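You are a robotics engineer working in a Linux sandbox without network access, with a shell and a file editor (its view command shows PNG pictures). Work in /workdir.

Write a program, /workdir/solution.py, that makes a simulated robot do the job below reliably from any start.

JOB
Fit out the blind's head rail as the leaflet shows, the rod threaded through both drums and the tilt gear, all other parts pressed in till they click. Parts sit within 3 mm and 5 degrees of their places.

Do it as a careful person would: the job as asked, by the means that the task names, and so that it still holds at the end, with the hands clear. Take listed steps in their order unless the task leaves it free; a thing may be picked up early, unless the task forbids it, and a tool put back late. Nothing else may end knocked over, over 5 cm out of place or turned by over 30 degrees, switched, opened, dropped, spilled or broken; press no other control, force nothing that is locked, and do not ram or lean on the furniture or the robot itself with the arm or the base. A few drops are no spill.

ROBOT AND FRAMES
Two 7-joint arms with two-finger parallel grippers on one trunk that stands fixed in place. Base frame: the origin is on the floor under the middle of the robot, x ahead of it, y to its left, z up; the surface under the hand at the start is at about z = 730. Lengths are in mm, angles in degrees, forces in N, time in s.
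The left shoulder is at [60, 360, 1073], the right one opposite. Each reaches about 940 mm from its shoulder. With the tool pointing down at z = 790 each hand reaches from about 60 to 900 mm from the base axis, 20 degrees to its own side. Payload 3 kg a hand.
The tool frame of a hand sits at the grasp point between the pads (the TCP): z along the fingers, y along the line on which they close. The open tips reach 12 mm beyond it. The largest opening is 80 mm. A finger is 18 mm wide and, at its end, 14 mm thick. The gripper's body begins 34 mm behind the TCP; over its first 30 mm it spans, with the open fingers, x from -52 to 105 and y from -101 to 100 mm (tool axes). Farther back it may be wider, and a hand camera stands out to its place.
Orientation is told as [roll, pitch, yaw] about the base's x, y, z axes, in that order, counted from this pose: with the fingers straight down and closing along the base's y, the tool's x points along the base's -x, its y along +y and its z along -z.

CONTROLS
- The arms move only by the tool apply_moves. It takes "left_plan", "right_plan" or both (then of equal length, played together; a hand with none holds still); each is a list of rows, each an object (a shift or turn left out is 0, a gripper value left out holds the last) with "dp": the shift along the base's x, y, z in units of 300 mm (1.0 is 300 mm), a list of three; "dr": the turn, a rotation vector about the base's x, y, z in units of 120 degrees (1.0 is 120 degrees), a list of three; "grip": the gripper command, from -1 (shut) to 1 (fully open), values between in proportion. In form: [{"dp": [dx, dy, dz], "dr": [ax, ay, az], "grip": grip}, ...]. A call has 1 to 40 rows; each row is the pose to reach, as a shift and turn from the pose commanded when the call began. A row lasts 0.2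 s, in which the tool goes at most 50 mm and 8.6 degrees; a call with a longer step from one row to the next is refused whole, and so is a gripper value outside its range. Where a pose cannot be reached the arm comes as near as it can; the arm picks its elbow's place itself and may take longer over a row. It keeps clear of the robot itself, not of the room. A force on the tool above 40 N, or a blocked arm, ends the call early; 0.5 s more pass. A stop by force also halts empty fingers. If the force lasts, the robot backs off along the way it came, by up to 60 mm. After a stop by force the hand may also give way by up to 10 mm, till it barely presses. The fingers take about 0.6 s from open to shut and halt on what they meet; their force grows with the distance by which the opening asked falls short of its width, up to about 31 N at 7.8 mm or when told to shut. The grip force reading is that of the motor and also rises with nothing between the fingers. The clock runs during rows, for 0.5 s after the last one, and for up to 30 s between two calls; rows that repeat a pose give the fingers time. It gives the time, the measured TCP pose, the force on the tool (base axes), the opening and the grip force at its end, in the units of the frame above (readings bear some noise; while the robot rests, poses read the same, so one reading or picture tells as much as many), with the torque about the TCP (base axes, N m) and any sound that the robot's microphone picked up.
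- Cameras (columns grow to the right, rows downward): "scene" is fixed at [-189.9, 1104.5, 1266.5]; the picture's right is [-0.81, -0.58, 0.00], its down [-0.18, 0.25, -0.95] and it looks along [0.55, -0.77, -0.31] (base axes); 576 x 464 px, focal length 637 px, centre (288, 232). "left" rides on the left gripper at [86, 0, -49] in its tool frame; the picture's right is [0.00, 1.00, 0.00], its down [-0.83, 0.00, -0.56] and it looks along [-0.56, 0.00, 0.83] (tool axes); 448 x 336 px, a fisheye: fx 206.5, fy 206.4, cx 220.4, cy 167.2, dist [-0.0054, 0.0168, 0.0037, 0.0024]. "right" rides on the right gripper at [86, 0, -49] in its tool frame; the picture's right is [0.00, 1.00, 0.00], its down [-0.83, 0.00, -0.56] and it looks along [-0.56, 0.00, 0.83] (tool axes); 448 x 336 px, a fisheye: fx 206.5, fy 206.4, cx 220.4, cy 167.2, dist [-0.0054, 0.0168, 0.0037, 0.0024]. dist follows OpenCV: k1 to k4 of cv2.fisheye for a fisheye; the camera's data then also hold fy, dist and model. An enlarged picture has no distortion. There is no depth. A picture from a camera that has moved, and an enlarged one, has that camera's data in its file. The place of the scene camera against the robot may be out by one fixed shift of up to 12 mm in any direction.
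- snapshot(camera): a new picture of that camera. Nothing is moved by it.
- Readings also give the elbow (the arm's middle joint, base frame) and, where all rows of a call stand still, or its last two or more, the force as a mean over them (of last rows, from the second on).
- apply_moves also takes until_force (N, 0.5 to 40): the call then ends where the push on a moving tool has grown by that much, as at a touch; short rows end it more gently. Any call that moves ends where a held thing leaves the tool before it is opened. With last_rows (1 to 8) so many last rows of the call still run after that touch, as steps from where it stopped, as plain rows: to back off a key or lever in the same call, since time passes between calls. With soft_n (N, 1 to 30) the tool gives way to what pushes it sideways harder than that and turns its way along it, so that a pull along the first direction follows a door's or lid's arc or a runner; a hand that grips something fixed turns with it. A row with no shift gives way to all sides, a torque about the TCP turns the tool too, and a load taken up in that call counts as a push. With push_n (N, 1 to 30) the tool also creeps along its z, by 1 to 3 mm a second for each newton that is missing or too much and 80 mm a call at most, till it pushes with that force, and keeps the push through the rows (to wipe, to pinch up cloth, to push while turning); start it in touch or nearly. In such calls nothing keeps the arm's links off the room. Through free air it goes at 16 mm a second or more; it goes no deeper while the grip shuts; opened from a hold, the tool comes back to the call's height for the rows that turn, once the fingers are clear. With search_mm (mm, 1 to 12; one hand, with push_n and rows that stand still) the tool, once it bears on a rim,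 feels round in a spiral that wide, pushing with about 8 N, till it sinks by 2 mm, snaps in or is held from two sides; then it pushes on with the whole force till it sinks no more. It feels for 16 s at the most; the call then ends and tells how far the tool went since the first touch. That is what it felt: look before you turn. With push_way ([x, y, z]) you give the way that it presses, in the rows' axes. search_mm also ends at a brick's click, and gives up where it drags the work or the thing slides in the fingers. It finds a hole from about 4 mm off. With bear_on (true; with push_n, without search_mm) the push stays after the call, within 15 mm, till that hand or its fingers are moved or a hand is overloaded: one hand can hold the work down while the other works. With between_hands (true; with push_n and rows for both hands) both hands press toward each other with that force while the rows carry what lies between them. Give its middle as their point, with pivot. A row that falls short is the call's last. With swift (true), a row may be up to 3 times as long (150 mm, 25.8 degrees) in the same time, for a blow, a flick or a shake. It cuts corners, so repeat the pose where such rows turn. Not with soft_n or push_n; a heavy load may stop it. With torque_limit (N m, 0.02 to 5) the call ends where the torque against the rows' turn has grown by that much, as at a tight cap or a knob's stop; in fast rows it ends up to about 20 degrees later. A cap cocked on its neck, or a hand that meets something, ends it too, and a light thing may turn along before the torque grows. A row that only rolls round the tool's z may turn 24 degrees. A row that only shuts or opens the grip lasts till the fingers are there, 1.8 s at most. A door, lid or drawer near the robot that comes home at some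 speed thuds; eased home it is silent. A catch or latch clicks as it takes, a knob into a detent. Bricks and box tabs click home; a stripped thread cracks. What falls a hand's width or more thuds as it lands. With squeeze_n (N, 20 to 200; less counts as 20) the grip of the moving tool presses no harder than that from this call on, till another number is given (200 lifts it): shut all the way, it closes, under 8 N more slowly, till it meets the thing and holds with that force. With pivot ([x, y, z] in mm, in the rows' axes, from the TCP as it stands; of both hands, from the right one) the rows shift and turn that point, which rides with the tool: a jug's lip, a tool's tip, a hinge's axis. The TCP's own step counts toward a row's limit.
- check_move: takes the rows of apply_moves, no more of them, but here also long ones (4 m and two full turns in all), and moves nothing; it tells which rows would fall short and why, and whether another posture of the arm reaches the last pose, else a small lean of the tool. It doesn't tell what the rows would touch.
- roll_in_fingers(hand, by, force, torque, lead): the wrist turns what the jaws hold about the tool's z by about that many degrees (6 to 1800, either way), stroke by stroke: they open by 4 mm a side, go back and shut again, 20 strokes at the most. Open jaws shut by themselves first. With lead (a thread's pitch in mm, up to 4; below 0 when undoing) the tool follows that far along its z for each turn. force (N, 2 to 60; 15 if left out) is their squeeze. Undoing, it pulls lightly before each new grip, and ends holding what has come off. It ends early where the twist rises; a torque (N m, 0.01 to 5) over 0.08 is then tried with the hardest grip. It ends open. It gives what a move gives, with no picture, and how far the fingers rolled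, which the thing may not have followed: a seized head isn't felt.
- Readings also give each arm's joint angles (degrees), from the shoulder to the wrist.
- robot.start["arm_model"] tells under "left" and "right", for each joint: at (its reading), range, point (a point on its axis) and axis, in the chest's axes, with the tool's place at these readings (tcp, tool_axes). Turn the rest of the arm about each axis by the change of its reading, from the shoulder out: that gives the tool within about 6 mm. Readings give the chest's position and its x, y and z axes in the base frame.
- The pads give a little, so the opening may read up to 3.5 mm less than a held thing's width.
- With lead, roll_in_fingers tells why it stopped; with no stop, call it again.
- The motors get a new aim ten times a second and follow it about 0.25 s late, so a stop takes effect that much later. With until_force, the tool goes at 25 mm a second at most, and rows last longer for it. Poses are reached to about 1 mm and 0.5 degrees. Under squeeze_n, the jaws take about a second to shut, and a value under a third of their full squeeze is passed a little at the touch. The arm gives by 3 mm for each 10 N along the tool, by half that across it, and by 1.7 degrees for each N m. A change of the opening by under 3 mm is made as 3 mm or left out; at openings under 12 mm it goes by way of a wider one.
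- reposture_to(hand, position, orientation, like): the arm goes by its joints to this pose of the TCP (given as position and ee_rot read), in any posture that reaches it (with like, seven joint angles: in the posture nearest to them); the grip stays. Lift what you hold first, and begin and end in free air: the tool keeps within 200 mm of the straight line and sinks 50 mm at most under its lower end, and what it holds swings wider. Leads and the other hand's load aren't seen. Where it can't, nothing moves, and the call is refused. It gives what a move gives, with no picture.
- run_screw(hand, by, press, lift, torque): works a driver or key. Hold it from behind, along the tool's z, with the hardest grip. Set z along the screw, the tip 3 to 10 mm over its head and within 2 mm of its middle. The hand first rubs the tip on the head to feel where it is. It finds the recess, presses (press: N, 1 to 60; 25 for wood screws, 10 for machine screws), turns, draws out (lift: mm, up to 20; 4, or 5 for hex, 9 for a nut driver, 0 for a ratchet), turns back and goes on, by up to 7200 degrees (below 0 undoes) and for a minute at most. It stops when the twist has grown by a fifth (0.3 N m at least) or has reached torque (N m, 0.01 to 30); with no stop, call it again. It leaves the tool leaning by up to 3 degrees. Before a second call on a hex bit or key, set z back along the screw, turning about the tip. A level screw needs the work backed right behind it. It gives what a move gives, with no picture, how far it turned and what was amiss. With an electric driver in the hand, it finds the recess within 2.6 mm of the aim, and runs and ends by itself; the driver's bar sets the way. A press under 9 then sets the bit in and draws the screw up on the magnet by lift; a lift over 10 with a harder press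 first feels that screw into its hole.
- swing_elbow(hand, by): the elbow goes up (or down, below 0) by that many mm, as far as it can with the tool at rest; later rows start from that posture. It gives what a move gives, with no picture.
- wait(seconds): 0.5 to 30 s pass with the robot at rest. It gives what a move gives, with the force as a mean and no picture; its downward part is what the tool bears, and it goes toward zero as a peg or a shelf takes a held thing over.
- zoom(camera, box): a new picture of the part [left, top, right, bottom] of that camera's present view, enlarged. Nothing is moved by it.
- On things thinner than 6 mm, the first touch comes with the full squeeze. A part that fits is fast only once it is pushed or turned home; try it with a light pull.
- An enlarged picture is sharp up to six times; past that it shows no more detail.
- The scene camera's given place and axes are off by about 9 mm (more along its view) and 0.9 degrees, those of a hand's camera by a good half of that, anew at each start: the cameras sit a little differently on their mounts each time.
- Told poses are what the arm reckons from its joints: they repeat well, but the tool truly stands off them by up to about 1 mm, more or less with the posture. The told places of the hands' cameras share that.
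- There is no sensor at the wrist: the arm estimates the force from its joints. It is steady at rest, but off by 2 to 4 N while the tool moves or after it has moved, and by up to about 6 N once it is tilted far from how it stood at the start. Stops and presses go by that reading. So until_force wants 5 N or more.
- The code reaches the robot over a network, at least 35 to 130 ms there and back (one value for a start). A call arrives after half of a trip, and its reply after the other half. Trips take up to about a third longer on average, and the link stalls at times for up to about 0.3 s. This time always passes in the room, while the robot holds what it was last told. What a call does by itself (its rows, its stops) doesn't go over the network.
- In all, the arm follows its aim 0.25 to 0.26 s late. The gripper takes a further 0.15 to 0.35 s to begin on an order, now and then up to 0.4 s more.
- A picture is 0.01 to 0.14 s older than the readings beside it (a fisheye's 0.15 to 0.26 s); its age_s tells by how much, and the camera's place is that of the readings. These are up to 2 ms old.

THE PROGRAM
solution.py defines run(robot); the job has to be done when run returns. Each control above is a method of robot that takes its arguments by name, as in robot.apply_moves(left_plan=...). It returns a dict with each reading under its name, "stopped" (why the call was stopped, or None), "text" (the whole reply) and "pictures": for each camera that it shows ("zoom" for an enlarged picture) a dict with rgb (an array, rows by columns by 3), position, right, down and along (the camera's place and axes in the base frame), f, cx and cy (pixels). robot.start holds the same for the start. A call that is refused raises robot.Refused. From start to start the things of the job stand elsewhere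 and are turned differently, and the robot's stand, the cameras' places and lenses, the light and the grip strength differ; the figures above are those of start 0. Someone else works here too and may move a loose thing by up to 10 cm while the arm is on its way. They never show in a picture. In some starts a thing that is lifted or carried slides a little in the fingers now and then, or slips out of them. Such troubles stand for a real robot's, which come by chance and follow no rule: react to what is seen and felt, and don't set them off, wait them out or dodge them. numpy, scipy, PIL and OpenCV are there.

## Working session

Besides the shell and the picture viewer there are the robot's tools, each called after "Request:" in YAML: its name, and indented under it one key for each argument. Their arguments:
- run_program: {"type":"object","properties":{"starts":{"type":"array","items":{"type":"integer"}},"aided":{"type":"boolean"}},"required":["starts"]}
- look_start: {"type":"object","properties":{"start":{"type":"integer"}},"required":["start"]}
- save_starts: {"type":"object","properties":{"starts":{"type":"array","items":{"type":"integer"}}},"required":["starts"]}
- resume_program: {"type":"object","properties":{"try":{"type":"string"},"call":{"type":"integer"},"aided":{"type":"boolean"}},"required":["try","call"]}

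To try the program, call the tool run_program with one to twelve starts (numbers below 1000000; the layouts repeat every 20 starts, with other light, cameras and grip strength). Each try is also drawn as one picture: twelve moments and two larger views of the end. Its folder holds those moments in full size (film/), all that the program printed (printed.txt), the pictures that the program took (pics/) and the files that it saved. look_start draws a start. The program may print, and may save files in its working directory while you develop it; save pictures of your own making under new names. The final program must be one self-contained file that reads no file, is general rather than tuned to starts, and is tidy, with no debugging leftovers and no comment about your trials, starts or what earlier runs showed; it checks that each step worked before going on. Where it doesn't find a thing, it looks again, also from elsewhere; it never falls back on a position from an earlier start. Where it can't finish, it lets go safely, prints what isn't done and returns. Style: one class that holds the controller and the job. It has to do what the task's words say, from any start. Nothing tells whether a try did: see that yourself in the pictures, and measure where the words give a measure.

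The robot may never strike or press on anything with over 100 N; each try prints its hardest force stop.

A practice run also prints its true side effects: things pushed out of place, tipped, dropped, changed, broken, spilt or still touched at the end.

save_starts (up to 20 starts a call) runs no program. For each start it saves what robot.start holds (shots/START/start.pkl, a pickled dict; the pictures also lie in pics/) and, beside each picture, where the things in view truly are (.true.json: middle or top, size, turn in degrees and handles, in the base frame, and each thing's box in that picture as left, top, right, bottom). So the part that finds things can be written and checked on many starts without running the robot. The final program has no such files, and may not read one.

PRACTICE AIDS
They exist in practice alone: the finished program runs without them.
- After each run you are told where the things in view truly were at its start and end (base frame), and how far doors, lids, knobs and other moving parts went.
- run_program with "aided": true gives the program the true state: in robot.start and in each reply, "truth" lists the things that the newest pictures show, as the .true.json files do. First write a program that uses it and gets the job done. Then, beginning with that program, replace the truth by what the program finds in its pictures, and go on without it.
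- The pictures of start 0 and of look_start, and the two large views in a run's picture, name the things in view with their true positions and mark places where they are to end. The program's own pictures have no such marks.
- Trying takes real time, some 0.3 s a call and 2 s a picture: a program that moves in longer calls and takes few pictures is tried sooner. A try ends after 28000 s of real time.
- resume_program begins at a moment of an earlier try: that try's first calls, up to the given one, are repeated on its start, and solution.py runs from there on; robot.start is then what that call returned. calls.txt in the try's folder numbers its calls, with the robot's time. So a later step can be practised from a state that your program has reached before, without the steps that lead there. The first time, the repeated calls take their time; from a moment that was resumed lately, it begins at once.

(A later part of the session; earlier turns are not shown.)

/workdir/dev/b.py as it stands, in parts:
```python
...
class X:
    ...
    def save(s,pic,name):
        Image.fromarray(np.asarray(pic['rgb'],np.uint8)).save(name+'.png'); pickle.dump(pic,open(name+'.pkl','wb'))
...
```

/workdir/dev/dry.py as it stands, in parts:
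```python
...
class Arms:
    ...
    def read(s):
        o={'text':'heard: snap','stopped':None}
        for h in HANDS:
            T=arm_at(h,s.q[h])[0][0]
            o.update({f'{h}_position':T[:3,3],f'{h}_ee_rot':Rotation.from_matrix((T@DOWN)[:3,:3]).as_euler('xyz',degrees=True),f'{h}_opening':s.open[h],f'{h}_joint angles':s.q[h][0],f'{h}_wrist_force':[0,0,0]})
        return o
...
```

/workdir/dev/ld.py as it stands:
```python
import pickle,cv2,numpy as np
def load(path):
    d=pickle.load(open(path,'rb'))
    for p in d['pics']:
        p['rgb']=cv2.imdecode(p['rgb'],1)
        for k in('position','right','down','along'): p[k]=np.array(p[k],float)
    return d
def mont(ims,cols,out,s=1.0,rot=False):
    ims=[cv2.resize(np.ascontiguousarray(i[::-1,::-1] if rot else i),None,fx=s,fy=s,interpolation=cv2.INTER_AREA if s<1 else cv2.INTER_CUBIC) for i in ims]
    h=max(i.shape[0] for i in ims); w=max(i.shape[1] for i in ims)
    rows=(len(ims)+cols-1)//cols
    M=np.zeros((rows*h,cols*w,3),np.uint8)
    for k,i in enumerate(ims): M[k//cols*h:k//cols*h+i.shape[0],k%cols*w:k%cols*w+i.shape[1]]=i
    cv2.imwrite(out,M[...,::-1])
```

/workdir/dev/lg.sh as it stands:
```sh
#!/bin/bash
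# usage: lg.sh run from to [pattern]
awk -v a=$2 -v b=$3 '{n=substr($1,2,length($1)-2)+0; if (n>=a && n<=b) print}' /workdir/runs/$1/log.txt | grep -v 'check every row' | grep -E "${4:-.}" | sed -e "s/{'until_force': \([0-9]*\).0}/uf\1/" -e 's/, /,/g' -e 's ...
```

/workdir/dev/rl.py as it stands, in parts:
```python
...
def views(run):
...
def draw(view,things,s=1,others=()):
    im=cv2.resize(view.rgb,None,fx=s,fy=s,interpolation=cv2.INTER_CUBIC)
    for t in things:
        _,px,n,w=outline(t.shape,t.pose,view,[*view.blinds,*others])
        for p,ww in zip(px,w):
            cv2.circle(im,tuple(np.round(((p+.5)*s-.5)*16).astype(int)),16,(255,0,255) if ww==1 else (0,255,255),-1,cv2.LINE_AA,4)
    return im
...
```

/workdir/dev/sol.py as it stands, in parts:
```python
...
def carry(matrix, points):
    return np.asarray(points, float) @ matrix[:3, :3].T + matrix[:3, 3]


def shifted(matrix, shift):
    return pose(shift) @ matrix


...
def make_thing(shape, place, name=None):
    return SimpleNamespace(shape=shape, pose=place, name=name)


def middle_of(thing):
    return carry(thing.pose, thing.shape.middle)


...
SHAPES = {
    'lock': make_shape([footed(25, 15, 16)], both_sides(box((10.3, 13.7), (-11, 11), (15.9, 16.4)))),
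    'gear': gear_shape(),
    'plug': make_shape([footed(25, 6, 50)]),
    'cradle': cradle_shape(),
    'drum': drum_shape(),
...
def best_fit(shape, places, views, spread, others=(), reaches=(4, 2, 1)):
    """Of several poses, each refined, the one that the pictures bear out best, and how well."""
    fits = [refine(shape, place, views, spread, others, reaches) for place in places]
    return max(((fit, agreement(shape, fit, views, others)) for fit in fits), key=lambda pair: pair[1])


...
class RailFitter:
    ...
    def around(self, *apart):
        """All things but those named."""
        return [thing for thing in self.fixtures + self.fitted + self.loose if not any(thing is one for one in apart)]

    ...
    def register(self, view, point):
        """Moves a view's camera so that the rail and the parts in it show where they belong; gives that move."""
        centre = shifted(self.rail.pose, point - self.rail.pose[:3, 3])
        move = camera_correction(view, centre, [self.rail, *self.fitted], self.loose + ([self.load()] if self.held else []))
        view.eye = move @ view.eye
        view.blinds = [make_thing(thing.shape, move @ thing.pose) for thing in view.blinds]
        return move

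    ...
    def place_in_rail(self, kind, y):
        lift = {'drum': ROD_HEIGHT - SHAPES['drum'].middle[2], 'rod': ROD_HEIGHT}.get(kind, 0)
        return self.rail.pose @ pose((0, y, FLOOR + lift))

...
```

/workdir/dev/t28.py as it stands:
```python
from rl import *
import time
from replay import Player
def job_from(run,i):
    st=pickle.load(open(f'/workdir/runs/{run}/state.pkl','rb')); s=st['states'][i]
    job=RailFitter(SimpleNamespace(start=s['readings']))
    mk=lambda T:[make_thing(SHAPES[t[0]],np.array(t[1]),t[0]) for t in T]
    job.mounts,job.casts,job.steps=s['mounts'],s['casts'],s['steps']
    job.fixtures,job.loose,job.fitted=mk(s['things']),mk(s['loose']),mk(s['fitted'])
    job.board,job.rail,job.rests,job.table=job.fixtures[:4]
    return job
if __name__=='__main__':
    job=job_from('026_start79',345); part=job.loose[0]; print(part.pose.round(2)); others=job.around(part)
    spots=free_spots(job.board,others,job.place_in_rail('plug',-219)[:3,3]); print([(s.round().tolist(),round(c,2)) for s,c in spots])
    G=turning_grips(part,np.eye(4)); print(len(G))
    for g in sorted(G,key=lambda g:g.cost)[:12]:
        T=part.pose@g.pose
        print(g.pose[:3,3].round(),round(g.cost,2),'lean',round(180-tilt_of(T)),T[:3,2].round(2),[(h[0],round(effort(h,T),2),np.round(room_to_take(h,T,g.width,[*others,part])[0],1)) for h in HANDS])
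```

View /workdir/runs/027_start107/film.png

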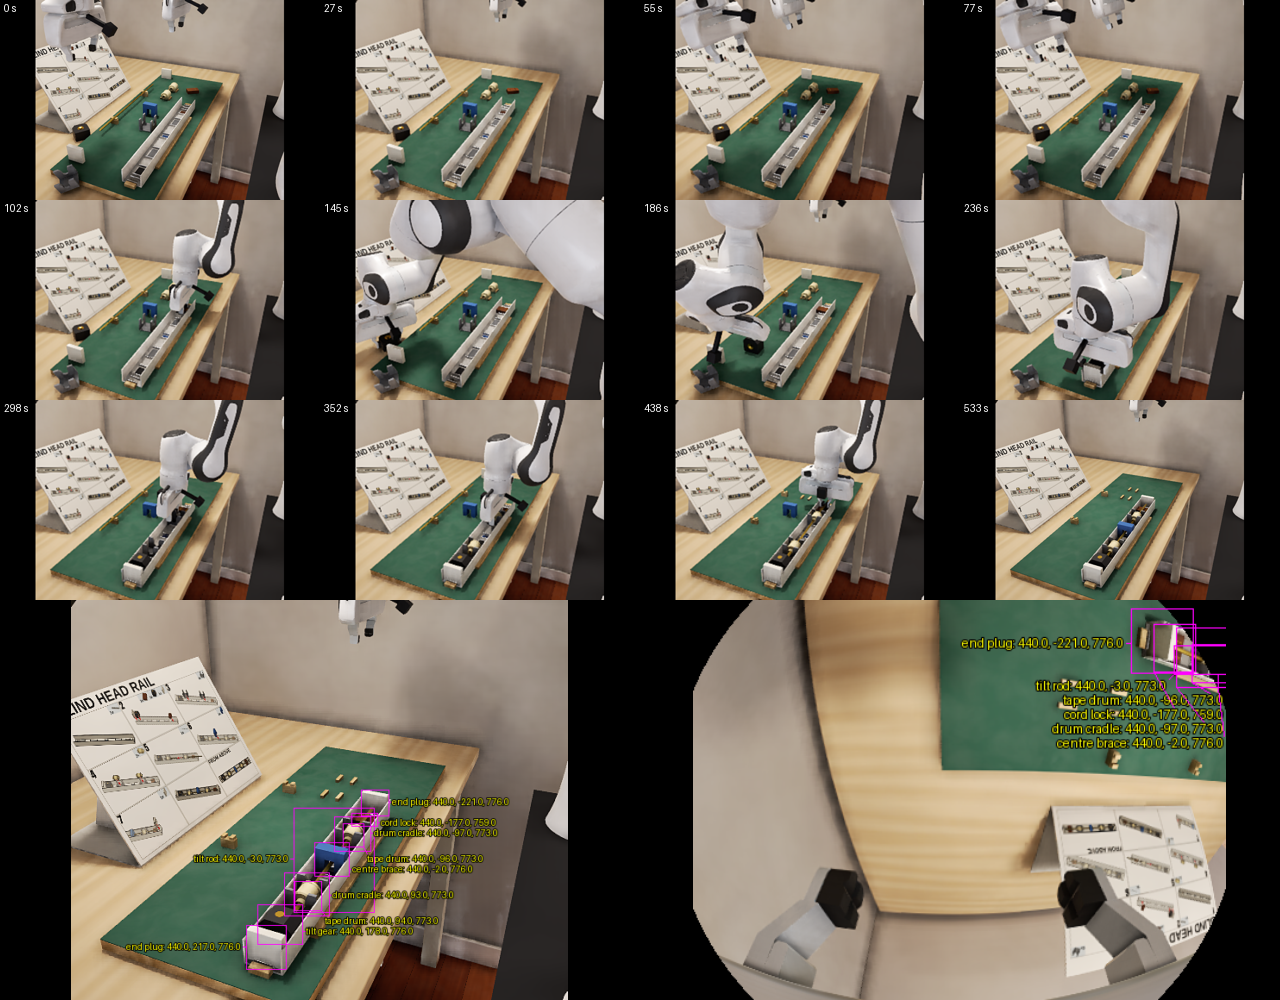

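```bash
cd /workdir/dev; cat t15.py | head -30; python3 t15.py 027_start107 281 287 286; W=200 bash lg.sh 027_start113 329 356
```

```text
from rl import *
import PIL.Image as I
run=sys.argv[1]; ids=list(map(int,sys.argv[2:]))
V,st,L=views(run)
ims=[label(cv2.resize(V[i].rgb,(448,448)),i) for i in ids if i in V]
while len(ims)%4: ims.append(0*ims[0])
I.fromarray(np.vstack([np.hstack(ims[k:k+4]) for k in range(0,len(ims),4)])).save('out/b.png')
[329] register -> <[0.4,-0.6,0.3] [0.0,-0.0,-0.1]> 0.8s
[329] best_fit -> (<[340.1,147.2,751.2] [0.1,0.6,0.1]>,0.93) 0.1s
[329] misfit -> 0.16 1.0s
[329] STEP plug -219
[329] choose -> {hand=right grip={pose=<[0.0,0.0,47.0] [0.0,180.0,0.0]> width=12.00 cost=0.00} opening=26.00} 0.1s
[330] t584.4 L n12 p[580.1,510.3,1039.6] r[-0.3,-0.2,0.1] F[-0.8,0.7,-1.9] o27.3 
[331] t586.2 R n6 p[530.2,-323.0,849.8] r[-0.3,0.1,-0.2] F[0.7,-0.4,0.4] o26.5 
[332] best_fit -> (<[530.5,-323.3,747.4] [0.0,-0.5,-0.2]>,0.96) 0.0s
[332] confirm -> None 0.2s
[333] t590.0 R n5 p[529.4,-323.6,795.0] r[0.4,-0.1,-0.3] F[1.2,-0.5,0.8] o26.5 uf12 
[334] t591.2 R n2 p[529.4,-323.6,794.9] r[0.4,-0.1,-0.3] F[1.3,-0.4,0.8] o11.1 
[335] t592.5 R n3 p[529.6,-323.3,865.4] r[0.4,-0.1,-0.3] F[0.9,-0.2,0.4] o11.1 
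[336] t594.8 R n8 p[340.5,-71.3,864.7] r[-0.1,0.0,0.0] F[1.5,-0.6,0.3] o11.1 
[337] register -> <[0.5,-1.0,0.3] [-0.0,-0.0,0.1]> 0.7s
[337] best_fit -> (<[340.7,-71.6,817.3] [-0.1,-0.1,0.1]>,0.58) 0.0s
[337] best_fit -> (<[344.4,-71.6,812.6] [-0.1,-7.3,0.1]>,0.77) 0.2s
[337] in hand plug moved by <[0.7,-0.2,-5.3] [0.0,-7.3,0.1]>
[338] t597.1 R n2 p[343.6,-72.2,857.4] r[-0.2,7.2,0.1] F[1.2,-0.4,0.1] o11.1 
[339] t598.1 R n2 p[343.4,-72.1,857.5] r[0.3,7.4,-0.3] F[1.7,-0.8,0.7] o11.1 
[340] t599.1 R n2 p[343.0,-70.9,856.3] r[-0.1,7.1,0.1] F[1.6,-0.9,0.5] o11.1 
[341] t601.1 R n3 p[344.1,-71.4,831.3] r[-0.1,7.1,-0.4] F[1.3,-0.7,1.3] o11.1 uf12 stopped in row 2 (right hand): force changed by as much as was asked; the commanded pose now lies on the row's
[342] t604.5 R n20 p[344.0,-70.9,829.2] r[-0.1,7.3,-0.1] F[0.9,-0.7,1.2] o11.1 {'until_force': 27.7} stopped in row 14 (right hand): force changed by as much as was asked; the commanded pose now lies 
[343] t605.9 R n2 p[343.1,-71.4,829.3] r[-0.1,7.2,-0.1] F[0.9,-1.2,1.0] o18.9 
[344] t607.7 R n6 p[349.9,-72.1,884.5] r[-0.1,7.3,-0.1] F[0.2,0.1,0.6] o18.9 
[345] register -> <[0.1,-0.7,0.8] [0.0,0.1,0.0]> 0.5s
[345] best_fit -> (<[340.5,-72.3,761.5] [-1.5,0.1,0.2]>,0.66) 0.1s
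[345] misfit -> 4.19 0.7s
[346] t612.0 R n14 p[339.3,-70.6,830.7] r[0.1,-0.1,90.1] F[-3.3,-0.3,5.8] o0.0 
[347] t613.4 R n2 p[341.3,-71.7,816.9] r[0.0,-0.1,90.0] F[-1.3,0.3,7.8] o0.0 uf12 
[348] t616.9 R n20 p[341.7,-70.7,813.1] r[-0.2,-0.6,90.0] F[-0.6,-0.1,3.9] o0.0 {'until_force': 22.2} ['heard: snap'] stopped in row 14 (right hand): force changed by as much as was asked; the command
[349] t617.8 R n2 p[341.8,-72.3,813.2] r[0.0,0.1,90.1] F[-0.9,2.1,3.8] o0.0 
[350] t619.6 R n6 p[342.2,-72.3,867.4] r[0.0,0.2,90.0] F[0.7,-0.3,0.3] o0.0 
[350] push_home -> None 0.2s
[351] register -> <[0.9,-0.2,0.2] [0.0,0.0,0.0]> 0.6s
[351] best_fit -> (<[340.5,-71.6,748.1] [1.6,0.2,-0.0]>,0.75) 0.1s
[351] misfit -> 1.16 0.7s
[352] t623.7 R n13 p[579.7,-433.6,1040.1] r[0.0,-0.1,-0.2] F[0.6,0.0,1.9] o0.0 
[353] t626.4 L n10 p[333.5,257.6,915.6] r[0.0,14.2,0.2] F[0.2,0.5,0.4] o79.9 
[354] register -> <[0.8,0.5,-0.4] [0.0,-0.0,-0.1]> 0.5s
[354] best_fit -> (<[340.2,365.8,750.4] [-1.0,-0.0,-0.2]>,0.83) 0.1s
[354] misfit -> 0.27 0.7s
[355] register -> <[0.5,-0.9,-0.2] [0.0,0.0,-0.0]> 0.7s
[355] best_fit -> (<[340.5,327.2,751.3] [-0.0,1.1,-179.7]>,0.63) 0.1s
[355] misfit -> 0.19 0.9s
[356] register -> <[1.3,-0.8,-0.6] [0.0,-0.0,-0.0]> 0.7s
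[356] best_fit -> (<[340.4,242.1,751.6] [-0.4,0.2,-179.9]>,0.72) 0.1s
[356] misfit -> 0.24 0.9s
```

```bash
cd /workdir; cat dev/src/30_vision.py
```

```text
# ---------------------------------------------------------------- matching shapes to pictures

SLACK = 0.8


def project(view, points):
    """Pixel positions of points of the base frame."""
    x, y, z = ((np.asarray(points, float) - view.eye[:3, 3]) @ view.eye[:3, :3]).T
    if view.lens is None:
        scale = 1 / np.maximum(z, 1e-3)
    else:
        radius = np.maximum(np.hypot(x, y), 1e-9)
        angle = np.arctan2(radius, z)
        scale = angle * np.polyval([*view.lens[::-1], 1], angle ** 2) / radius
    return np.stack([view.centre[0] + view.focal[0] * x * scale, view.centre[1] + view.focal[1] * y * scale], -1)


def in_frame(view, pixels, margin=3):
    inside = np.all((pixels > margin) & (pixels < np.array(view.rgb.shape[1::-1]) - 1 - margin), axis=-1)
    return inside if view.lens is None else inside & (np.linalg.norm(pixels - view.centre, axis=-1) < 1.05 * view.focal[0])


def pixels_per_mm(view, point):
    return view.focal[0] / length(point - view.eye[:3, 3])


def sample(image, pixels):
    """The image's values at an array (rows by columns by 2) of pixel positions."""
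    return cv2.remap(image, np.asarray(pixels, np.float32), None, cv2.INTER_LINEAR)


def edge_tensor(rgb):
    """The colour gradient's products (xx, xy, yy), in units of the picture's grain."""
    smooth = cv2.GaussianBlur(rgb.astype(np.float32), (0, 0), 1.0)
    gx, gy = (cv2.Sobel(smooth, -1, *order, scale=1 / 8) for order in ((1, 0), (0, 1)))
    tensor = np.dstack([(gx * gx).sum(2), (gx * gy).sum(2), (gy * gy).sum(2)])
    grain = np.sqrt(np.percentile(tensor[..., 0] + tensor[..., 2], 40))
    return tensor / np.float32(1.2 + 1.5 * grain) ** 2


def edge_strength(tensor, nx, ny):
    """The strength of edges that run square to the direction (nx, ny)."""
    xx, xy, yy = np.moveaxis(tensor, -1, 0)
    across = xx * nx * nx + 2 * xy * nx * ny + yy * ny * ny
    return np.sqrt(np.maximum(across - 3 * (xx + yy - across), 0))


def outline(shape, place, view, others=(), every=1):
    """The edge points of a shape that show in a view, their pixels, pixel normals and weights."""
    eye = view.eye[:3, 3]
    point, tangent, one, other = shape.edges[::every].transpose(1, 0, 2)
    toward = carry(inverse(place), eye) - point
    front, back = np.sum(one * toward, axis=1) > 0, np.sum(other * toward, axis=1) > 0
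    rim = front != back
    shown = rim | (front & shape.sharp[::every])
    point, tangent, rim = point[shown], tangent[shown], rim[shown]
    pixels = project(view, carry(place, point))
    course = project(view, carry(place, point + tangent)) - pixels
    size = np.linalg.norm(course, axis=1)
    shown = in_frame(view, pixels) & (size > 0.3 * pixels_per_mm(view, carry(place, shape.middle)))
    for thing in [make_thing(shape, place), *others]:
        shown[shown] = ~hidden(thing, carry(place, point[shown]), eye)
    normals = course[shown, ::-1] * (1, -1) / size[shown, None]
    return point[shown], pixels[shown], normals, np.where(rim[shown], 1.0, 0.35)


def edges_near(view, pixels, normals, reach):
    """Offsets along the normals, and how clearly an edge lies at each (0 to 1)."""
    offsets = np.arange(-np.ceil(reach) - 1, np.ceil(reach) + 2)
    tensor = sample(view.tensor, pixels[:, None] + offsets[:, None] * normals[:, None])
    strength = edge_strength(tensor, normals[:, :1], normals[:, 1:])
    before, here, after = strength[:, :-2], strength[:, 1:-1], strength[:, 2:]
    peak = (here > before) & (here >= after) & (here > 0.7)
    exact = offsets[1:-1] + 0.5 * (before - after) / np.minimum(before - 2 * here + after, -1e-6)
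    return exact, np.where(peak, here / (here + 1.5), 0)


def support(shape, place, view, others=()):
    """The weight of the shape's edge points that have an edge in the picture, and of all that show."""
    _, pixels, normals, weights = outline(shape, place, view, [*view.blinds, *others])
    if len(pixels) == 0:
        return np.zeros(2)
    tolerance = max(1.2, 0.6 * pixels_per_mm(view, carry(place, shape.middle)))
    offsets, clearness = edges_near(view, pixels, normals, tolerance + 1)
    found = np.max(clearness * (np.abs(offsets) < tolerance), axis=1)
    return np.array([weights @ np.minimum(2 * found, 1), weights.sum()])


def agreement(shape, place, views, others=()):
    """The share of the shape's edges that the pictures bear out."""
    places = [refine(shape, place, [view], (SLACK,) * 3 + (0,) * 3, others, (2, 1)) for view in views] if views[1:] else [place]
    found, shown = sum(support(shape, own, view, others) for own, view in zip(places, views))
    return found / (shown + 3)


def fit_edges(sightings, spread, reaches, start=None):
    """The numbers that lay shapes' edges on those of the pictures.

    A sighting is (shape, view, placed, others): placed(numbers) is the shape's pose and the others
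    may hide it. spread tells how far from zero each number is expected; reaches, how far (mm)
    edges are sought in each round.
    """
    numbers = np.zeros(len(spread)) if start is None else np.array(start, float)
    prior = np.diag(1 / np.square(np.maximum(spread, 1e-3)))
    for reach in reaches:
        lines = []
        for shape, view, placed, others in sightings:
            place = placed(numbers)
            points, pixels, normals, weights = outline(shape, place, view, others)
            if len(points) < 5:
                continue
            scale = pixels_per_mm(view, carry(place, points.mean(0)))
            width = max(reach * scale, 2.0)
            slopes = [np.sum((project(view, carry(placed(numbers + step), points)) - pixels) * normals, axis=1) * 100
                      for step in np.eye(len(numbers)) / 100]
            lines.append((np.transpose(slopes), *edges_near(view, pixels, normals, width),
                          weights / ((0.8 * scale) ** 2 + 2), width))
        change = np.zeros(len(numbers))
        for narrowing in (0.6, 0.5, 0.4, 0.35):
            matrix, target = prior.copy(), -prior @ numbers
            for slopes, offsets, clearness, weights, width in lines:
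                belief = clearness * np.exp(-0.5 * ((offsets - (slopes @ change)[:, None]) / (narrowing * width)) ** 2)
                best = np.arange(len(belief)), belief.argmax(axis=1)
                weighted = slopes.T * belief[best] * weights
                matrix += weighted @ slopes
                target += weighted @ offsets[best]
            change = np.linalg.solve(matrix, target)
        numbers = numbers + change
    return numbers


def refine(shape, place, views, spread, others=(), reaches=(4, 2, 1), slack=SLACK):
    """A pose improved by edges. spread: its doubt along and about its own axes, at its middle.

    Of several views each may be out by the slack, as the arm stands a little off its told pose.
    """
    centred, back = place @ pose(shape.middle), pose(-shape.middle)

    def placed(numbers, own=slice(0)):
        return centred @ pose(numbers[:3] + numbers[own].reshape(-1, 3).sum(0), numbers[3:6]) @ back

    sightings = [(shape, view, lambda n, k=k: placed(n, slice(6 + 3 * k, 9 + 3 * k)), [*view.blinds, *others])
                 for k, view in enumerate(views)]
    return placed(fit_edges(sightings, [*spread] + [slack] * 3 * len(views) * (len(views) > 1), reaches))


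def best_fit(shape, places, views, spread, others=(), reaches=(4, 2, 1)):
    """Of several poses, each refined, the one that the pictures bear out best, and how well."""
    fits = [refine(shape, place, views, spread, others, reaches) for place in places]
    return max(((fit, agreement(shape, fit, views, others)) for fit in fits), key=lambda pair: pair[1])


# ---------------------------------------------------------------- colours

TINTS = {  # log(red / green), log(blue / green), their spreads, and the range of brightness
    'board': (-0.45, -0.23, 0.20, 0.16, 0, 255),
    'table': (0.17, -0.27, 0.13, 0.15, 70, 255),
    'lock': (0.55, -0.42, 0.22, 0.26, 15, 190),
    'gear': (0.07, -0.02, 0.13, 0.11, 0, 85),
    'plug': (0.04, -0.08, 0.08, 0.08, 105, 255),
    'cradle': (0.04, 0.00, 0.10, 0.09, 30, 205),
    'drum': (0.08, -0.25, 0.10, 0.13, 110, 255),
    'brace': (-0.60, 0.55, 0.40, 0.35, 0, 255),
    'rod': (0.15, -0.95, 0.22, 0.45, 30, 255),
    'leaflet': (0.05, -0.05, 0.06, 0.06, 150, 255),
}


def tints(rgb):
    logs = np.log(cv2.GaussianBlur(rgb.astype(np.float32), (0, 0), 0.8) + 6)
    return logs[..., ::2] - logs[..., 1:2]


def likeness(view, kind):
    """For each pixel, how much it has the colour of that kind of thing (0 to 1)."""
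    if kind not in view.colours:
        red, blue, red_spread, blue_spread, darkest, brightest = TINTS[kind]
        off = np.sum(np.square((tints(view.rgb) - view.cast - (red, blue)) / (red_spread, blue_spread)), axis=2)
        grey = view.rgb.mean(axis=2)
        lit = np.clip((grey - darkest) / 20 + 1, 0, 1) * np.clip((brightest - grey) / 20 + 1, 0, 1)
        view.colours[kind] = (lit / (1 + off ** 3 / 3)).astype(np.float32)
    return view.colours[kind]


def cast_of(view):
    """A camera's colour cast, from the green of the board."""
    green = tints(view.rgb)[likeness(view, 'board') > 0.8]
    return np.median(green, axis=0) - TINTS['board'][:2] if len(green) > 500 else np.zeros(2)


# ---------------------------------------------------------------- searching

SURE = 0.76


def seen_from_above(view, image, xs, ys, z):
    """An image of a view laid on the level z, with rows along x and columns along y."""
    grid = np.stack(np.broadcast_arrays(xs[:, None], ys, z), -1)
    return sample(image.astype(np.float32), project(view, grid.reshape(-1, 3)).reshape(len(xs), len(ys), 2))


def search(shape, places, shifts, views, others=(), kind=None, cell=2.0, keep=8):
    """The best of the given poses, each moved by the best of the shifts, by edges and colour."""
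    anchor = carry(places[0], shape.middle)
    inside = shape.middle + 0.9 * (shape.skin[::max(1, len(shape.skin) // 40)] - shape.middle)
    scores = np.zeros((len(places), len(shifts)))
    for view in views:
        zoom = min(1.0, 1 / (cell * pixels_per_mm(view, anchor)))
        moves = np.round((project(view, anchor + shifts) - project(view, [anchor])) * zoom).astype(int)
        pad = np.abs(moves).max()
        grow = np.ones((2 * int(1 / zoom) + 1,) * 2, np.uint8)
        layers = [cv2.dilate(edge_strength(view.tensor, np.cos(a), np.sin(a)).astype(np.float32), grow)
                  for a in np.arange(12) * np.pi / 12]
        layers = [layer / (layer + 2) for layer in layers] + ([likeness(view, kind)] if kind else [])
        layers = np.array([cv2.resize(cv2.GaussianBlur(layer, (0, 0), 0.7 / zoom), None, fx=zoom, fy=zoom,
                                      interpolation=cv2.INTER_AREA) for layer in layers])
        windows = sliding_window_view(np.pad(layers, ((0, 0), (pad, pad), (pad, pad))), (2 * pad + 1,) * 2, (1, 2))
        corner = np.array(layers.shape[:0:-1]) - 1
        for score, place in zip(scores, places):
            _, pixels, normals, weights = outline(shape, place, view, others, every=2)
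            bins = np.round(np.arctan2(normals[:, 1], normals[:, 0]) / np.pi * 12).astype(int) % 12
            weights = weights / (weights.sum() + 3)
            if kind:
                pixels = np.vstack([pixels, project(view, carry(place, inside))])
                bins = np.append(bins, [12] * len(inside))
                weights = np.append(weights, [0.5 / len(inside)] * len(inside))
            columns, rows = np.clip(((pixels + 0.5) * zoom).astype(int), 0, corner).T
            total = np.tensordot(weights.astype(np.float32), windows[bins, rows, columns], 1)
            score += total[moves[:, 1] + pad, moves[:, 0] + pad]
    return [shifted(places[i], shifts[scores[i].argmax()]) for i in np.argsort(-scores.max(axis=1))[:keep]]


def shift_grid(span, step, levels=(0,)):
    side = np.arange(-span, span + step / 2, step)
    return box(side, side, levels)


def slide_onto(view, point, lines):
    """The shift across the line of sight that lays these outlines, which lie round the point, best on the view's edges."""
    _, pixels, normals, weights = map(np.concatenate, zip(*lines))
    if len(pixels) < 5:
        return np.zeros(3)
    shifts = shift_grid(11, 0.6) @ view.eye[:3, :3].T
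    moves = project(view, point + shifts) - project(view, [point])
    strength = edge_strength(sample(view.tensor, pixels[:, None] + moves), normals[:, :1], normals[:, 1:])
    return shifts[np.argmax(weights @ (strength / (strength + 2)) * (1 - np.sum(shifts ** 2, axis=1) / 1200))]


def camera_correction(view, centre, things, others):
    """The move of a view's camera after which the things round the centre (a pose) show where they are known to be."""
    hiding = [others + [other for other in things if other is not thing] for thing in things]

    def moved(numbers):
        return centre @ pose(numbers[:3], numbers[3:]) @ inverse(centre)

    def borne_out(move):
        tried = SimpleNamespace(**{**vars(view), 'eye': move @ view.eye})
        found, shown = sum(support(thing.shape, thing.pose, tried, rest) for thing, rest in zip(things, hiding))
        return found / (shown + 3)

    sightings = [(thing.shape, view, lambda n, place=thing.pose: moved(n) @ place, view.blinds + rest)
                 for thing, rest in zip(things, hiding)]
    slide = slide_onto(view, centre[:3, 3], [outline(shape, placed(np.zeros(6)), view, rest) for shape, _, placed, rest in sightings])
    fits = [fit_edges(sightings, (1.5, 1.5, 0.6, 0.15, 0.15, 0.25), (3, 2, 1.5, 1, 1), (*start, 0, 0, 0))
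            for start in (np.zeros(3), slide @ centre[:3, :3])]
    return max((inverse(moved(numbers)) for numbers in fits), key=borne_out)


def board_from(views):
    """The pose of the green board, from its outline on its own level; None if it doesn't show."""
    xs, ys = np.arange(0, 1100, 4.0), np.arange(-900, 900, 4.0)
    green = np.max([seen_from_above(view, likeness(view, 'board'), xs, ys, BOARD_Z) for view in views], axis=0) > 0.5
    green = cv2.morphologyEx(green.astype(np.uint8), cv2.MORPH_OPEN, np.ones((3, 3), np.uint8))
    count, labels, stats, _ = cv2.connectedComponentsWithStats(cv2.dilate(green, np.ones((5, 5), np.uint8)))
    if count < 2:
        return None
    rows, columns = np.nonzero(green & (labels == 1 + stats[1:, cv2.CC_STAT_AREA].argmax()))
    middle, sides, turn = cv2.minAreaRect(np.column_stack([xs[rows], ys[columns]]).astype(np.float32))
    if np.any(np.abs(np.sort(sides) - (SHAPES['board'].high - SHAPES['board'].low)[:2]) > 40):
        return None
    turn += 90 * (sides[0] > sides[1])
    return pose((*middle, BOARD_Z), (0, 0, (turn + 90) % 180 - 90))


def plan_view(views, kind, xs, ys, z, known=()):
    """For each view, where on the level z it shows that kind's colour; NaN where it shows a known thing."""
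    grid, layers = box(xs, ys, (z,)), []
    for view in views:
        eye = view.eye[:3, 3]
        shown = in_frame(view, project(view, grid))
        for thing in [*view.blinds, *known]:
            foot = min(z, carry(thing.pose, thing.shape.corners)[:, 2].min() + 1)
            shown[shown] = ~hidden(thing, eye + (grid[shown] - eye) * (eye[2] - foot) / (eye[2] - z), eye)
        shown = cv2.erode(shown.reshape(len(xs), len(ys)).astype(np.uint8), np.ones((3, 3), np.uint8))
        layers.append(np.where(shown, seen_from_above(view, likeness(view, kind), xs, ys, z), np.nan))
    return np.array(layers, np.float32)


def most(layers):
    return np.nan_to_num(np.fmax.reduce(layers))


def area_round(board, margin, step):
    corners = carry(board.pose, board.shape.pieces[0])
    return [np.arange(corners[:, k].min() - margin, corners[:, k].max() + margin, step) for k in (0, 1)]


def beyond_edge(board, points):
    """How far points lie outside the board's outline."""
    return (np.abs(carry(inverse(board.pose), points)[..., :2]) - board.shape.high[:2]).max(axis=-1)


def likely_spots(views, kind, board, known, number):
    """The spots where something unknown stands on the board or the table, those of that kind's colour first."""
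    xs, ys = area_round(board, 170, 5.0)
    z = BOARD_Z + 10
    beyond = beyond_edge(board, box(xs, ys, (z,))).reshape(len(xs), len(ys))
    green, wood = (plan_view(views, name, xs, ys, z) for name in ('board', 'table'))
    ground = np.minimum(green + wood * (beyond > -22), 1)
    colour = plan_view(views, kind, xs, ys, z, known)
    unknown = 1 - ground + 0 * colour
    nearest = np.argmin([np.abs(ys - view.eye[1, 3]) for view in views], axis=0)
    standing = np.nan_to_num(np.fmin.reduce(unknown) + np.choose(nearest, unknown)) * (0.3 + most(colour)) / 2
    explained = np.maximum(most(ground), 0.9 * np.isnan(colour).all(axis=0), dtype=np.float32)
    radius = np.hypot(*np.mgrid[-14:15, -14:15]) * 5.0
    inside, ring = (np.float32(mask / mask.sum()) for mask in (radius < 21, (radius > 45) & (radius < 70)))
    score = cv2.filter2D(standing, -1, inside) * np.clip(2.5 * cv2.filter2D(explained, -1, ring) - 1, 0, 1) ** 2
    score, spots = cv2.GaussianBlur(score / (1 + np.maximum(beyond / 60, 0) ** 2), (0, 0), 1), []
    while len(spots) < number and score.max() > 0.015:
        row, column = np.unravel_index(score.argmax(), score.shape)
        spots.append(np.array([xs[row], ys[column], z]))
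        cv2.circle(score, (int(column), int(row)), 8, 0, -1)
    return spots


def lying_turns(kind):
    """The ways that a part may lie, in groups from the most to the least likely."""
    flat = [(0, 0, 0)] if kind == 'drum' else [(90, 0, 0), (0, 90, 0), (0, 180, 0)]
    heights = 1 - (np.arange(260) + 0.5) / 130
    slanted = [np.degrees(np.arccos(z)) * np.array([np.cos(2.4 * k), np.sin(2.4 * k), 0])
               for k, z in enumerate(heights) if np.cos(2.4 * k) > 0]
    for tilts, step in (([(0, 0, 0)], 6), (flat, 9), (slanted[:20], 13), (slanted[20:], 15)):
        yield [pose(turn=(0, 0, yaw)) @ pose(turn=tilt) for tilt in tilts
               for yaw in range(0, 360 if np.any(tilt) else 180, step)]


def resting(shape, turn, spot, level):
    """The pose with that turn whose middle is over the spot and whose lowest corner is on the level."""
    middle = carry(turn, shape.middle)
    return shifted(turn, (spot[0] - middle[0], spot[1] - middle[1], level - carry(turn, shape.corners)[:, 2].min()))


def colour_share(kind, place, views, others=()):
    """How much of a part's picture has the part's colour."""
    shape, values = SHAPES[kind], [0.0]
    points = carry(place, shape.middle + 0.9 * (shape.skin[::3] - shape.middle))
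    for view in views:
        shown = in_frame(view, project(view, points))
        for thing in [*view.blinds, *others]:
            shown[shown] = ~hidden(thing, points[shown], view.eye[:3, 3])
        if shown.any():
            values += list(sample(likeness(view, kind), project(view, points[shown])[None])[0])
    return float(np.mean(values))


def shows_colour(view, kind, spot):
    """Whether a patch of that kind's colour shows near the spot."""
    patch = max(3, round(12 * pixels_per_mm(view, spot)))
    pixels = project(view, spot + shift_grid(24, 6, (-15, 5, 25)))
    return sample(cv2.blur(likeness(view, kind), (patch, patch)), pixels[None]).max() > 0.35


def footing(shape, place, others):
    """The gap between a part and what it lies on, and whether its middle is over the places where they touch."""
    points = carry(place, shape.skin)
    gaps = np.min([depths(thing.shape, carry(inverse(thing.pose), points)).min(axis=1)
                   for thing in others if thing.name != 'rests'], axis=0)
    feet, angles = points[gaps < gaps.min() + 5] - carry(place, shape.middle), np.arange(16) * np.pi / 8
    return gaps.min(), (feet[:, :2] @ [np.cos(angles), np.sin(angles)]).max(axis=0).min() > -3


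def identify(kind, spot, levels, views, others, groups=3):
    """The pose of a part of that kind on one of the levels near the spot, and how well the views bear it out."""
    shape, best = SHAPES[kind], (None, 0.0)
    if not any(shows_colour(view, kind, spot) for view in views):
        return best
    shifts = shift_grid(33, 2.2, (0,) if groups < 4 else range(0, 45, 9))
    for turns, level in itertools.product(itertools.islice(lying_turns(kind), groups), levels):
        places = search(shape, [resting(shape, turn, spot, level) for turn in turns], shifts, views,
                        kind=kind, keep=5 + len(turns) // 50)
        place, score = best_fit(shape, places, views, (4, 4, 4, 6, 6, 6), others, (6, 4, 3, 2, 1.5, 1))
        gap, steady = footing(shape, place, others)
        score -= 0.1 * (not steady) + 0.01 * max(abs(gap) - 3, 0)
        if score > best[1] + 0.03 and abs(gap) < 9 and colour_share(kind, place, views, others) > 0.3:
            best = place, score
        if best[1] > SURE and level == levels[-1]:
            break
    if best[1] and kind in LOOK_ALIKE:
        twin = min((best[0] @ pose(shape.middle, (0, roll, 0)) @ pose(-shape.middle) for roll in LOOK_ALIKE[kind]), key=tilt_of)
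        if tilt_of(twin) < 20:
            upright = best_fit(shape, [twin], views, (3,) * 6, others, (3, 2, 1.5, 1))
            best = (upright[0], max(upright[1], best[1])) if upright[1] > best[1] - 0.15 else best
    return best


def leaflet_from(views, board):
    """The pose of the leaning leaflet, from the foot of its white sheet, and how clear that is."""
    xs, ys = area_round(board, 450, 5.0)
    white, table = (most(plan_view(views, name, xs, ys, TABLE_Z)) for name in ('leaflet', 'table'))
    x, y = np.mgrid[-56:57, -56:57] * 5.0
    best = (-1.0, None)
    for yaw in np.radians(np.arange(-45, 46, 2)):
        ahead, aside = x * np.cos(yaw) + y * np.sin(yaw), np.abs(y * np.cos(yaw) - x * np.sin(yaw))
        sheet = (ahead > 0) & (ahead < 35) & (aside < 210)
        around = (ahead > -35) & (ahead < 25) & (aside < 260) & ~sheet
        score = cv2.filter2D(white - table, -1, np.float32(sheet / sheet.sum() - around / around.sum()))
        row, column = np.unravel_index(score.argmax(), score.shape)
        best = max(best, (score.max(), pose((xs[row], ys[column], TABLE_Z), (0, 0, np.degrees(yaw)))), key=lambda b: b[0])
    return refine(SHAPES['leaflet'], best[1], views, (5, 10, 0, 0, 0, 2), [board], (16, 10, 6, 4)), best[0]


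def rod_from(views, board, known):
    """The pose of the level rod, from the longest line of its colour; None if there is none."""
    xs, ys = area_round(board, 170, 3.0)
    z = BOARD_Z + 15
    rows, columns = np.nonzero(most(plan_view(views, 'rod', xs, ys, z, known)) > 0.4)
    points, best = np.column_stack([xs[rows], ys[columns]]), (0, None)
    for yaw in range(-90, 90) if len(points) else ():
        turn = pose(turn=(0, 0, yaw))
        across, along = (points @ turn[:2, :2]).T
        counts, lines = np.histogram(across, np.arange(across.min() - 3, across.max() + 9, 3))
        near = np.abs(across - lines[np.convolve(counts, (1, 1, 1), 'same').argmax()] - 1.5) < 6
        near &= np.abs(along - np.median(along[near])) < ROD_HALF + 60
        filled = len(np.unique(along[near] // 10)) + near.sum() / 100
        if filled > best[0]:
            best = filled, turn @ pose((across[near].mean(), np.percentile(along[near], (1, 99)).mean(), z))
    return best[1] if best[0] > 24 else None


def rod_on_colour(places, views):
    """Of many poses of the rod, the one whose axis has most of the rod's colour in the views."""
    places = np.array(places)
    points = places[:, None, :3, 3] + np.linspace(-ROD_HALF, ROD_HALF, 50)[:, None] * places[:, None, :3, 1]
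    scores = 0
    for view in views:
        colour = cv2.GaussianBlur(likeness(view, 'rod'), (0, 0), 4)
        scores += sample(colour, project(view, points.reshape(-1, 3)).reshape(len(places), -1, 2)).mean(axis=1)
    return places[scores.argmax()]


def rod_end(view, place, end):
    """How much farther along the rod's y the view shows that end of it (1 or -1) than the pose has it."""
    tip = carry(place, (0, end * ROD_HALF, 0))
    across = np.cross(place[:3, 1], tip - view.eye[:3, 3])
    steps, sides = np.arange(-45, 45, 0.25), np.arange(-10, 10.1, 0.25)
    points = tip + end * steps[:, None, None] * place[:3, 1] + sides[:, None] * across / length(across)
    strip = sample(view.rgb.astype(np.float32), project(view, points.reshape(-1, 3)).reshape(len(steps), len(sides), 2))
    yellow = strip[..., :2].min(axis=2) - strip[..., 2]
    yellow -= np.maximum(*(np.median(yellow[:, side * sides > 5], axis=1, keepdims=True) for side in (-1, 1)))
    along, aside = np.mgrid[-48:49, -24:25] * 0.25
    outside = np.maximum(along, np.abs(aside) - np.minimum(1 - 0.38 * along, 3.2))
    steps, allowed = steps[48:-48], 0
    for width, weights, ceiling in ((12.0, np.abs(aside) < 3.2, 35), (1.2, along > -7, 65)):
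        inner, outer = (weights * (side * outside > 0) * (np.abs(outside) < width) for side in (-1, 1))
        kernel = np.float32(inner / inner.sum() - outer / outer.sum())
        scores = cv2.matchTemplate(np.clip(yellow, 0, ceiling), kernel, cv2.TM_CCORR)
        best = steps[np.argmax(scores.max(axis=1) + allowed)]
        allowed = np.where(np.abs(steps - best) < 3, 0, -np.inf)
    return end * best


def settle(kind, place, views, others):
    """A found pose made exact by laying the part flat on the board or the table, if the views allow that."""
    shape = SHAPES[kind]
    if kind in ROUND:
        place = rolled_upright(shape, place)
    upright = np.arange(3) == np.abs(place[2, :3]).argmax()
    up = place[:3, :3] @ (upright * np.sign(place[2, :3]))
    tilt, axis = angle_between(up, (0, 0, 1)), np.cross(up, (0, 0, 1))
    turn = pose(turn=axis * tilt / max(length(axis), 1e-9)) @ shifted(place, -place[:3, 3])
    levels = [resting(shape, turn, carry(place, shape.middle), level) for level in (TABLE_Z, BOARD_Z)]
    level = min(levels, key=lambda one: abs(carry(one, shape.middle)[2] - carry(place, shape.middle)[2]))
    off = length(carry(level, shape.middle) - carry(place, shape.middle))
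    if tilt > 20 or off > 12:
        return place
    level = refine(shape, level, views, (*(3 * ~upright), *(3 * upright)), others, (5, 3, 2, 1, 1)[2 * (off < 3):])
    gap, steady = footing(shape, level, others)
    fits = agreement(shape, level, views, others) > agreement(shape, place, views, others) - 0.12
    return level if max(tilt, off) < 5 or (fits and steady and gap > -2) else place


def rolled_upright(shape, place):
    """The same pose of a round thing, rolled about its axis so that its z points as far up as it can."""
    roll = np.degrees(np.arctan2(place[2, 0], place[2, 2]))
    return place @ pose(shape.middle, (0, roll, 0)) @ pose(-shape.middle)
```

View /workdir/dev/out/b.png

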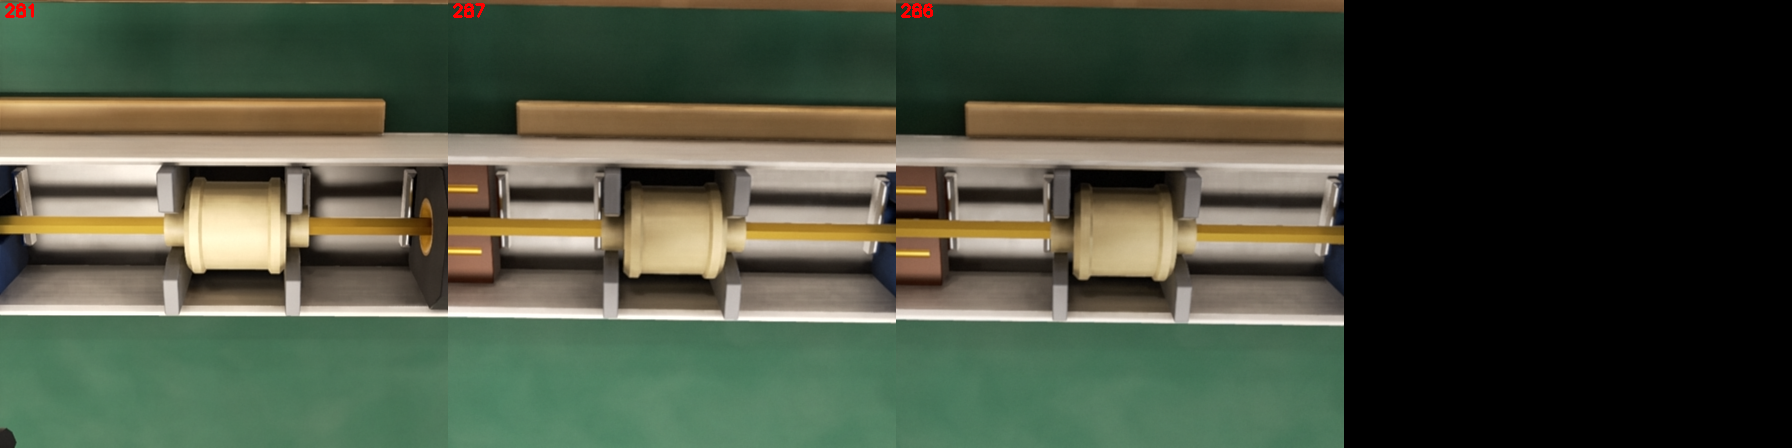

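```bash
cd /workdir/dev; cat rl.py; cat t27.py | head -40
```

```text
"""Load a recorded run and rebuild its views."""
import sys; sys.path.insert(0,'/workdir/dev')
import pickle, numpy as np, cv2
from sol import *
from ld import mont
def calls(run):
    L=pickle.load(open(f'/workdir/runs/{run}/calls.pkl','rb'))
    for n,k,o in L:
        for p in (o.get('pictures') or {}).values():
            p['rgb']=cv2.imdecode(p['rgb'],1)
    return L
class Fake:
    def __init__(s,start): s.start=start
def views(run):
    L=calls(run); st=pickle.load(open(f'/workdir/runs/{run}/state.pkl','rb'))
    job=RailFitter(Fake(L[0][2])); job.mounts=st['mounts']; job.casts=st['casts']
    V={}
    for i,(n,k,o) in enumerate(L):
        if n=='apply_moves' and 'refused' not in o: job.readings=o
        if n in('snapshot','zoom') and 'refused' not in o:
            V[i]=job.view_of(k['camera'],o['pictures'][k['camera'] if n=='snapshot' else 'zoom']); V[i].hand=k['camera']; V[i].kind=n
    return V,st,L
def draw(view,things,s=1,others=()):
    im=cv2.resize(view.rgb,None,fx=s,fy=s,interpolation=cv2.INTER_CUBIC)
    for t in things:
        _,px,n,w=outline(t.shape,t.pose,view,[*view.blinds,*others])
        for p,ww in zip(px,w):
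            cv2.circle(im,tuple(np.round(((p+.5)*s-.5)*16).astype(int)),16,(255,0,255) if ww==1 else (0,255,255),-1,cv2.LINE_AA,4)
    return im
def label(im,t):
    im=im.copy(); cv2.putText(im,str(t),(4,16),0,0.55,(255,0,0),2); return im
"""misfit of the drums in the left sighting views."""
from t25 import *
from sol import *
for f in sys.argv[1:]:
    out=[]; last=None
    for d in pickle.load(open(f,'rb')):
        if d['caller']!='sight_rod': continue
        if last!=d['n']: last=d['n']; continue
        job,v=setup(sol,d); drum=min((t for t in job.fitted if t.name=='drum'),key=lambda t:length(middle_of(t)-d['point']))
        job.zoom=lambda *a:v; out.append(f"{d['n']}:{job.misfit('left',drum):.2f}")
        if d['n']==198 and '59' in f: job,v=setup(sol,d); job.zoom=lambda *a:v; out.append(f"(first {job.misfit('left',job.fitted[-1]):.2f})")
    print(f[-6:-4],' '.join(out),flush=True)
```

```bash
cd /workdir/dev; cat > t30.py <<'EOF'
"""misfit in the final inspection, with the hypotheses' scores."""
from rl import *
from t28 import job_from
import re, PIL.Image as I
def cases(run):
    V,st,L=views(run); last=max(st['states']); job=job_from(run,last)
    job.fitted+= [make_thing(SHAPES['plug'],job.place_in_rail('plug',-219),'plug')]
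    log=open(f'/workdir/runs/{run}/log.txt').read()
    ids=[int(m) for m in re.findall(r'\[(\d+)\] misfit',log)]
    parts=sorted(job.fitted,key=job.along_rail,reverse=True)
    return job,V,list(zip(ids[-len(parts):],parts))
if __name__=='__main__':
  for run in sys.argv[1:]:
    job,V,C=cases(run)
    for i,part in C:
        if part.name!='drum': continue
        view=V[i]; job.register(view,middle_of(part)); others=job.around(part); out=[]
        for spread in ((0.5,0.5,3,2,0,1),(0.5,1.0,3,2,0,1)):
          for rise in (0,4,8):
            p,s=best_fit(part.shape,[shifted(part.pose,(0,0,rise))],[view],spread,others,(3,2,1,1))
            out.append(f"{(carry(p,part.shape.middle)-middle_of(part)).round(1)} {s:.2f}")
        print(run[-3:],i,' | '.join(out))
        if '107' in run and i==287:
            p=best_fit(part.shape,[part.pose],[view],spread,others,(3,2,1,1))[0]
            I.fromarray(draw(view,[make_thing(part.shape,p)]+[job.rail]+[t for t in job.fitted if t.name=='cradle'],2,others)).save('out/b.png')
EOF
python3 t30.py 027_start107 027_start104 027_start116 027_start100 027_start119 027_start105
```

```text
107 281 [ 0.1  0.7 -0.4] 0.75 | [-0.1  0.7  0.1] 0.74 | [0.1 0.3 8.6] 0.54 | [ 0.   0.8 -0.2] 0.75 | [-0.1  0.9  0.2] 0.73 | [0.1 0.4 8.5] 0.54
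107 287 [-0.2  0.1  1.1] 0.52 | [-0.4 -0.1  1.8] 0.50 | [ 0.2 -0.6  8.3] 0.54 | [-0.1  0.4  0.8] 0.57 | [-0.4 -0.1  1.9] 0.50 | [ 0.1 -0.8  8.5] 0.57
104 278 [-0.   0.5 -0.2] 0.74 | [-0.2  0.5  0.2] 0.75 | [-0.1  0.1  7.3] 0.46 | [-0.   0.6 -0.2] 0.76 | [-0.2  0.6  0.3] 0.74 | [-0.   0.2  7.3] 0.46
104 284 [-0.1  0.7  0.1] 0.74 | [-0.2  0.7  0.7] 0.72 | [ 0.1 -0.3  7.7] 0.52 | [ 0.1  0.9 -0.3] 0.74 | [-0.1  0.8  0.3] 0.71 | [ 0.1 -0.4  7.8] 0.51
116 253 [ 0.1  0.8 -0.6] 0.82 | [-0.   0.7 -0.1] 0.81 | [0.2 0.7 8.6] 0.56 | [ 0.   0.9 -0.4] 0.81 | [-0.1  0.9  0. ] 0.79 | [0.2 0.7 8.7] 0.56
116 259 [-0.   0.7 -0. ] 0.71 | [-0.4  0.1  1.4] 0.52 | [ 0.3 -0.6  8.7] 0.54 | [ 0.1  0.9 -0.4] 0.71 | [-0.4  0.2  1.4] 0.53 | [ 0.3 -0.7  8.8] 0.52
100 293 [0.  0.4 0. ] 0.77 | [-0.1  0.4  0.5] 0.74 | [ 0.2 -0.1  9.4] 0.51 | [0.  0.5 0. ] 0.75 | [-0.1  0.5  0.5] 0.75 | [ 0.2 -0.1  9.4] 0.52
100 299 [0.  0.7 0.2] 0.72 | [-0.4  0.   1.5] 0.46 | [-0.1 -0.4  7.5] 0.49 | [ 0.1  0.9 -0.2] 0.73 | [-0.3 -0.3  1.3] 0.51 | [-0.1 -0.5  7.5] 0.49
119 248 [ 0.  -0.3 -0.2] 0.75 | [-0.1 -0.2  0.2] 0.73 | [ 0.  -0.3  7.1] 0.43 | [ 0.  -0.3 -0.3] 0.74 | [-0.1 -0.3  0.2] 0.72 | [ 0.1 -0.5  7.1] 0.41
119 254 [-0.1  0.8  0.4] 0.68 | [-0.2  0.7  0.9] 0.67 | [ 0.1 -0.6  7.8] 0.49 | [0.  0.9 0.2] 0.70 | [-0.2  0.7  0.7] 0.65 | [ 0.  -0.7  8. ] 0.50
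105 279 [-0.   0.7 -0.2] 0.78 | [-0.2  0.7  0.3] 0.76 | [0.1 0.3 8.7] 0.52 | [-0.1  0.8 -0.1] 0.82 | [-0.2  0.9  0.4] 0.77 | [0.1 0.4 8.6] 0.49
105 285 [-0.2  0.7  0.4] 0.75 | [-0.3  0.6  0.9] 0.71 | [ 0.1 -0.2  7.8] 0.53 | [-0.   0.9  0.1] 0.76 | [-0.2  0.9  0.5] 0.73 | [ 0.1 -0.3  7.9] 0.52
```

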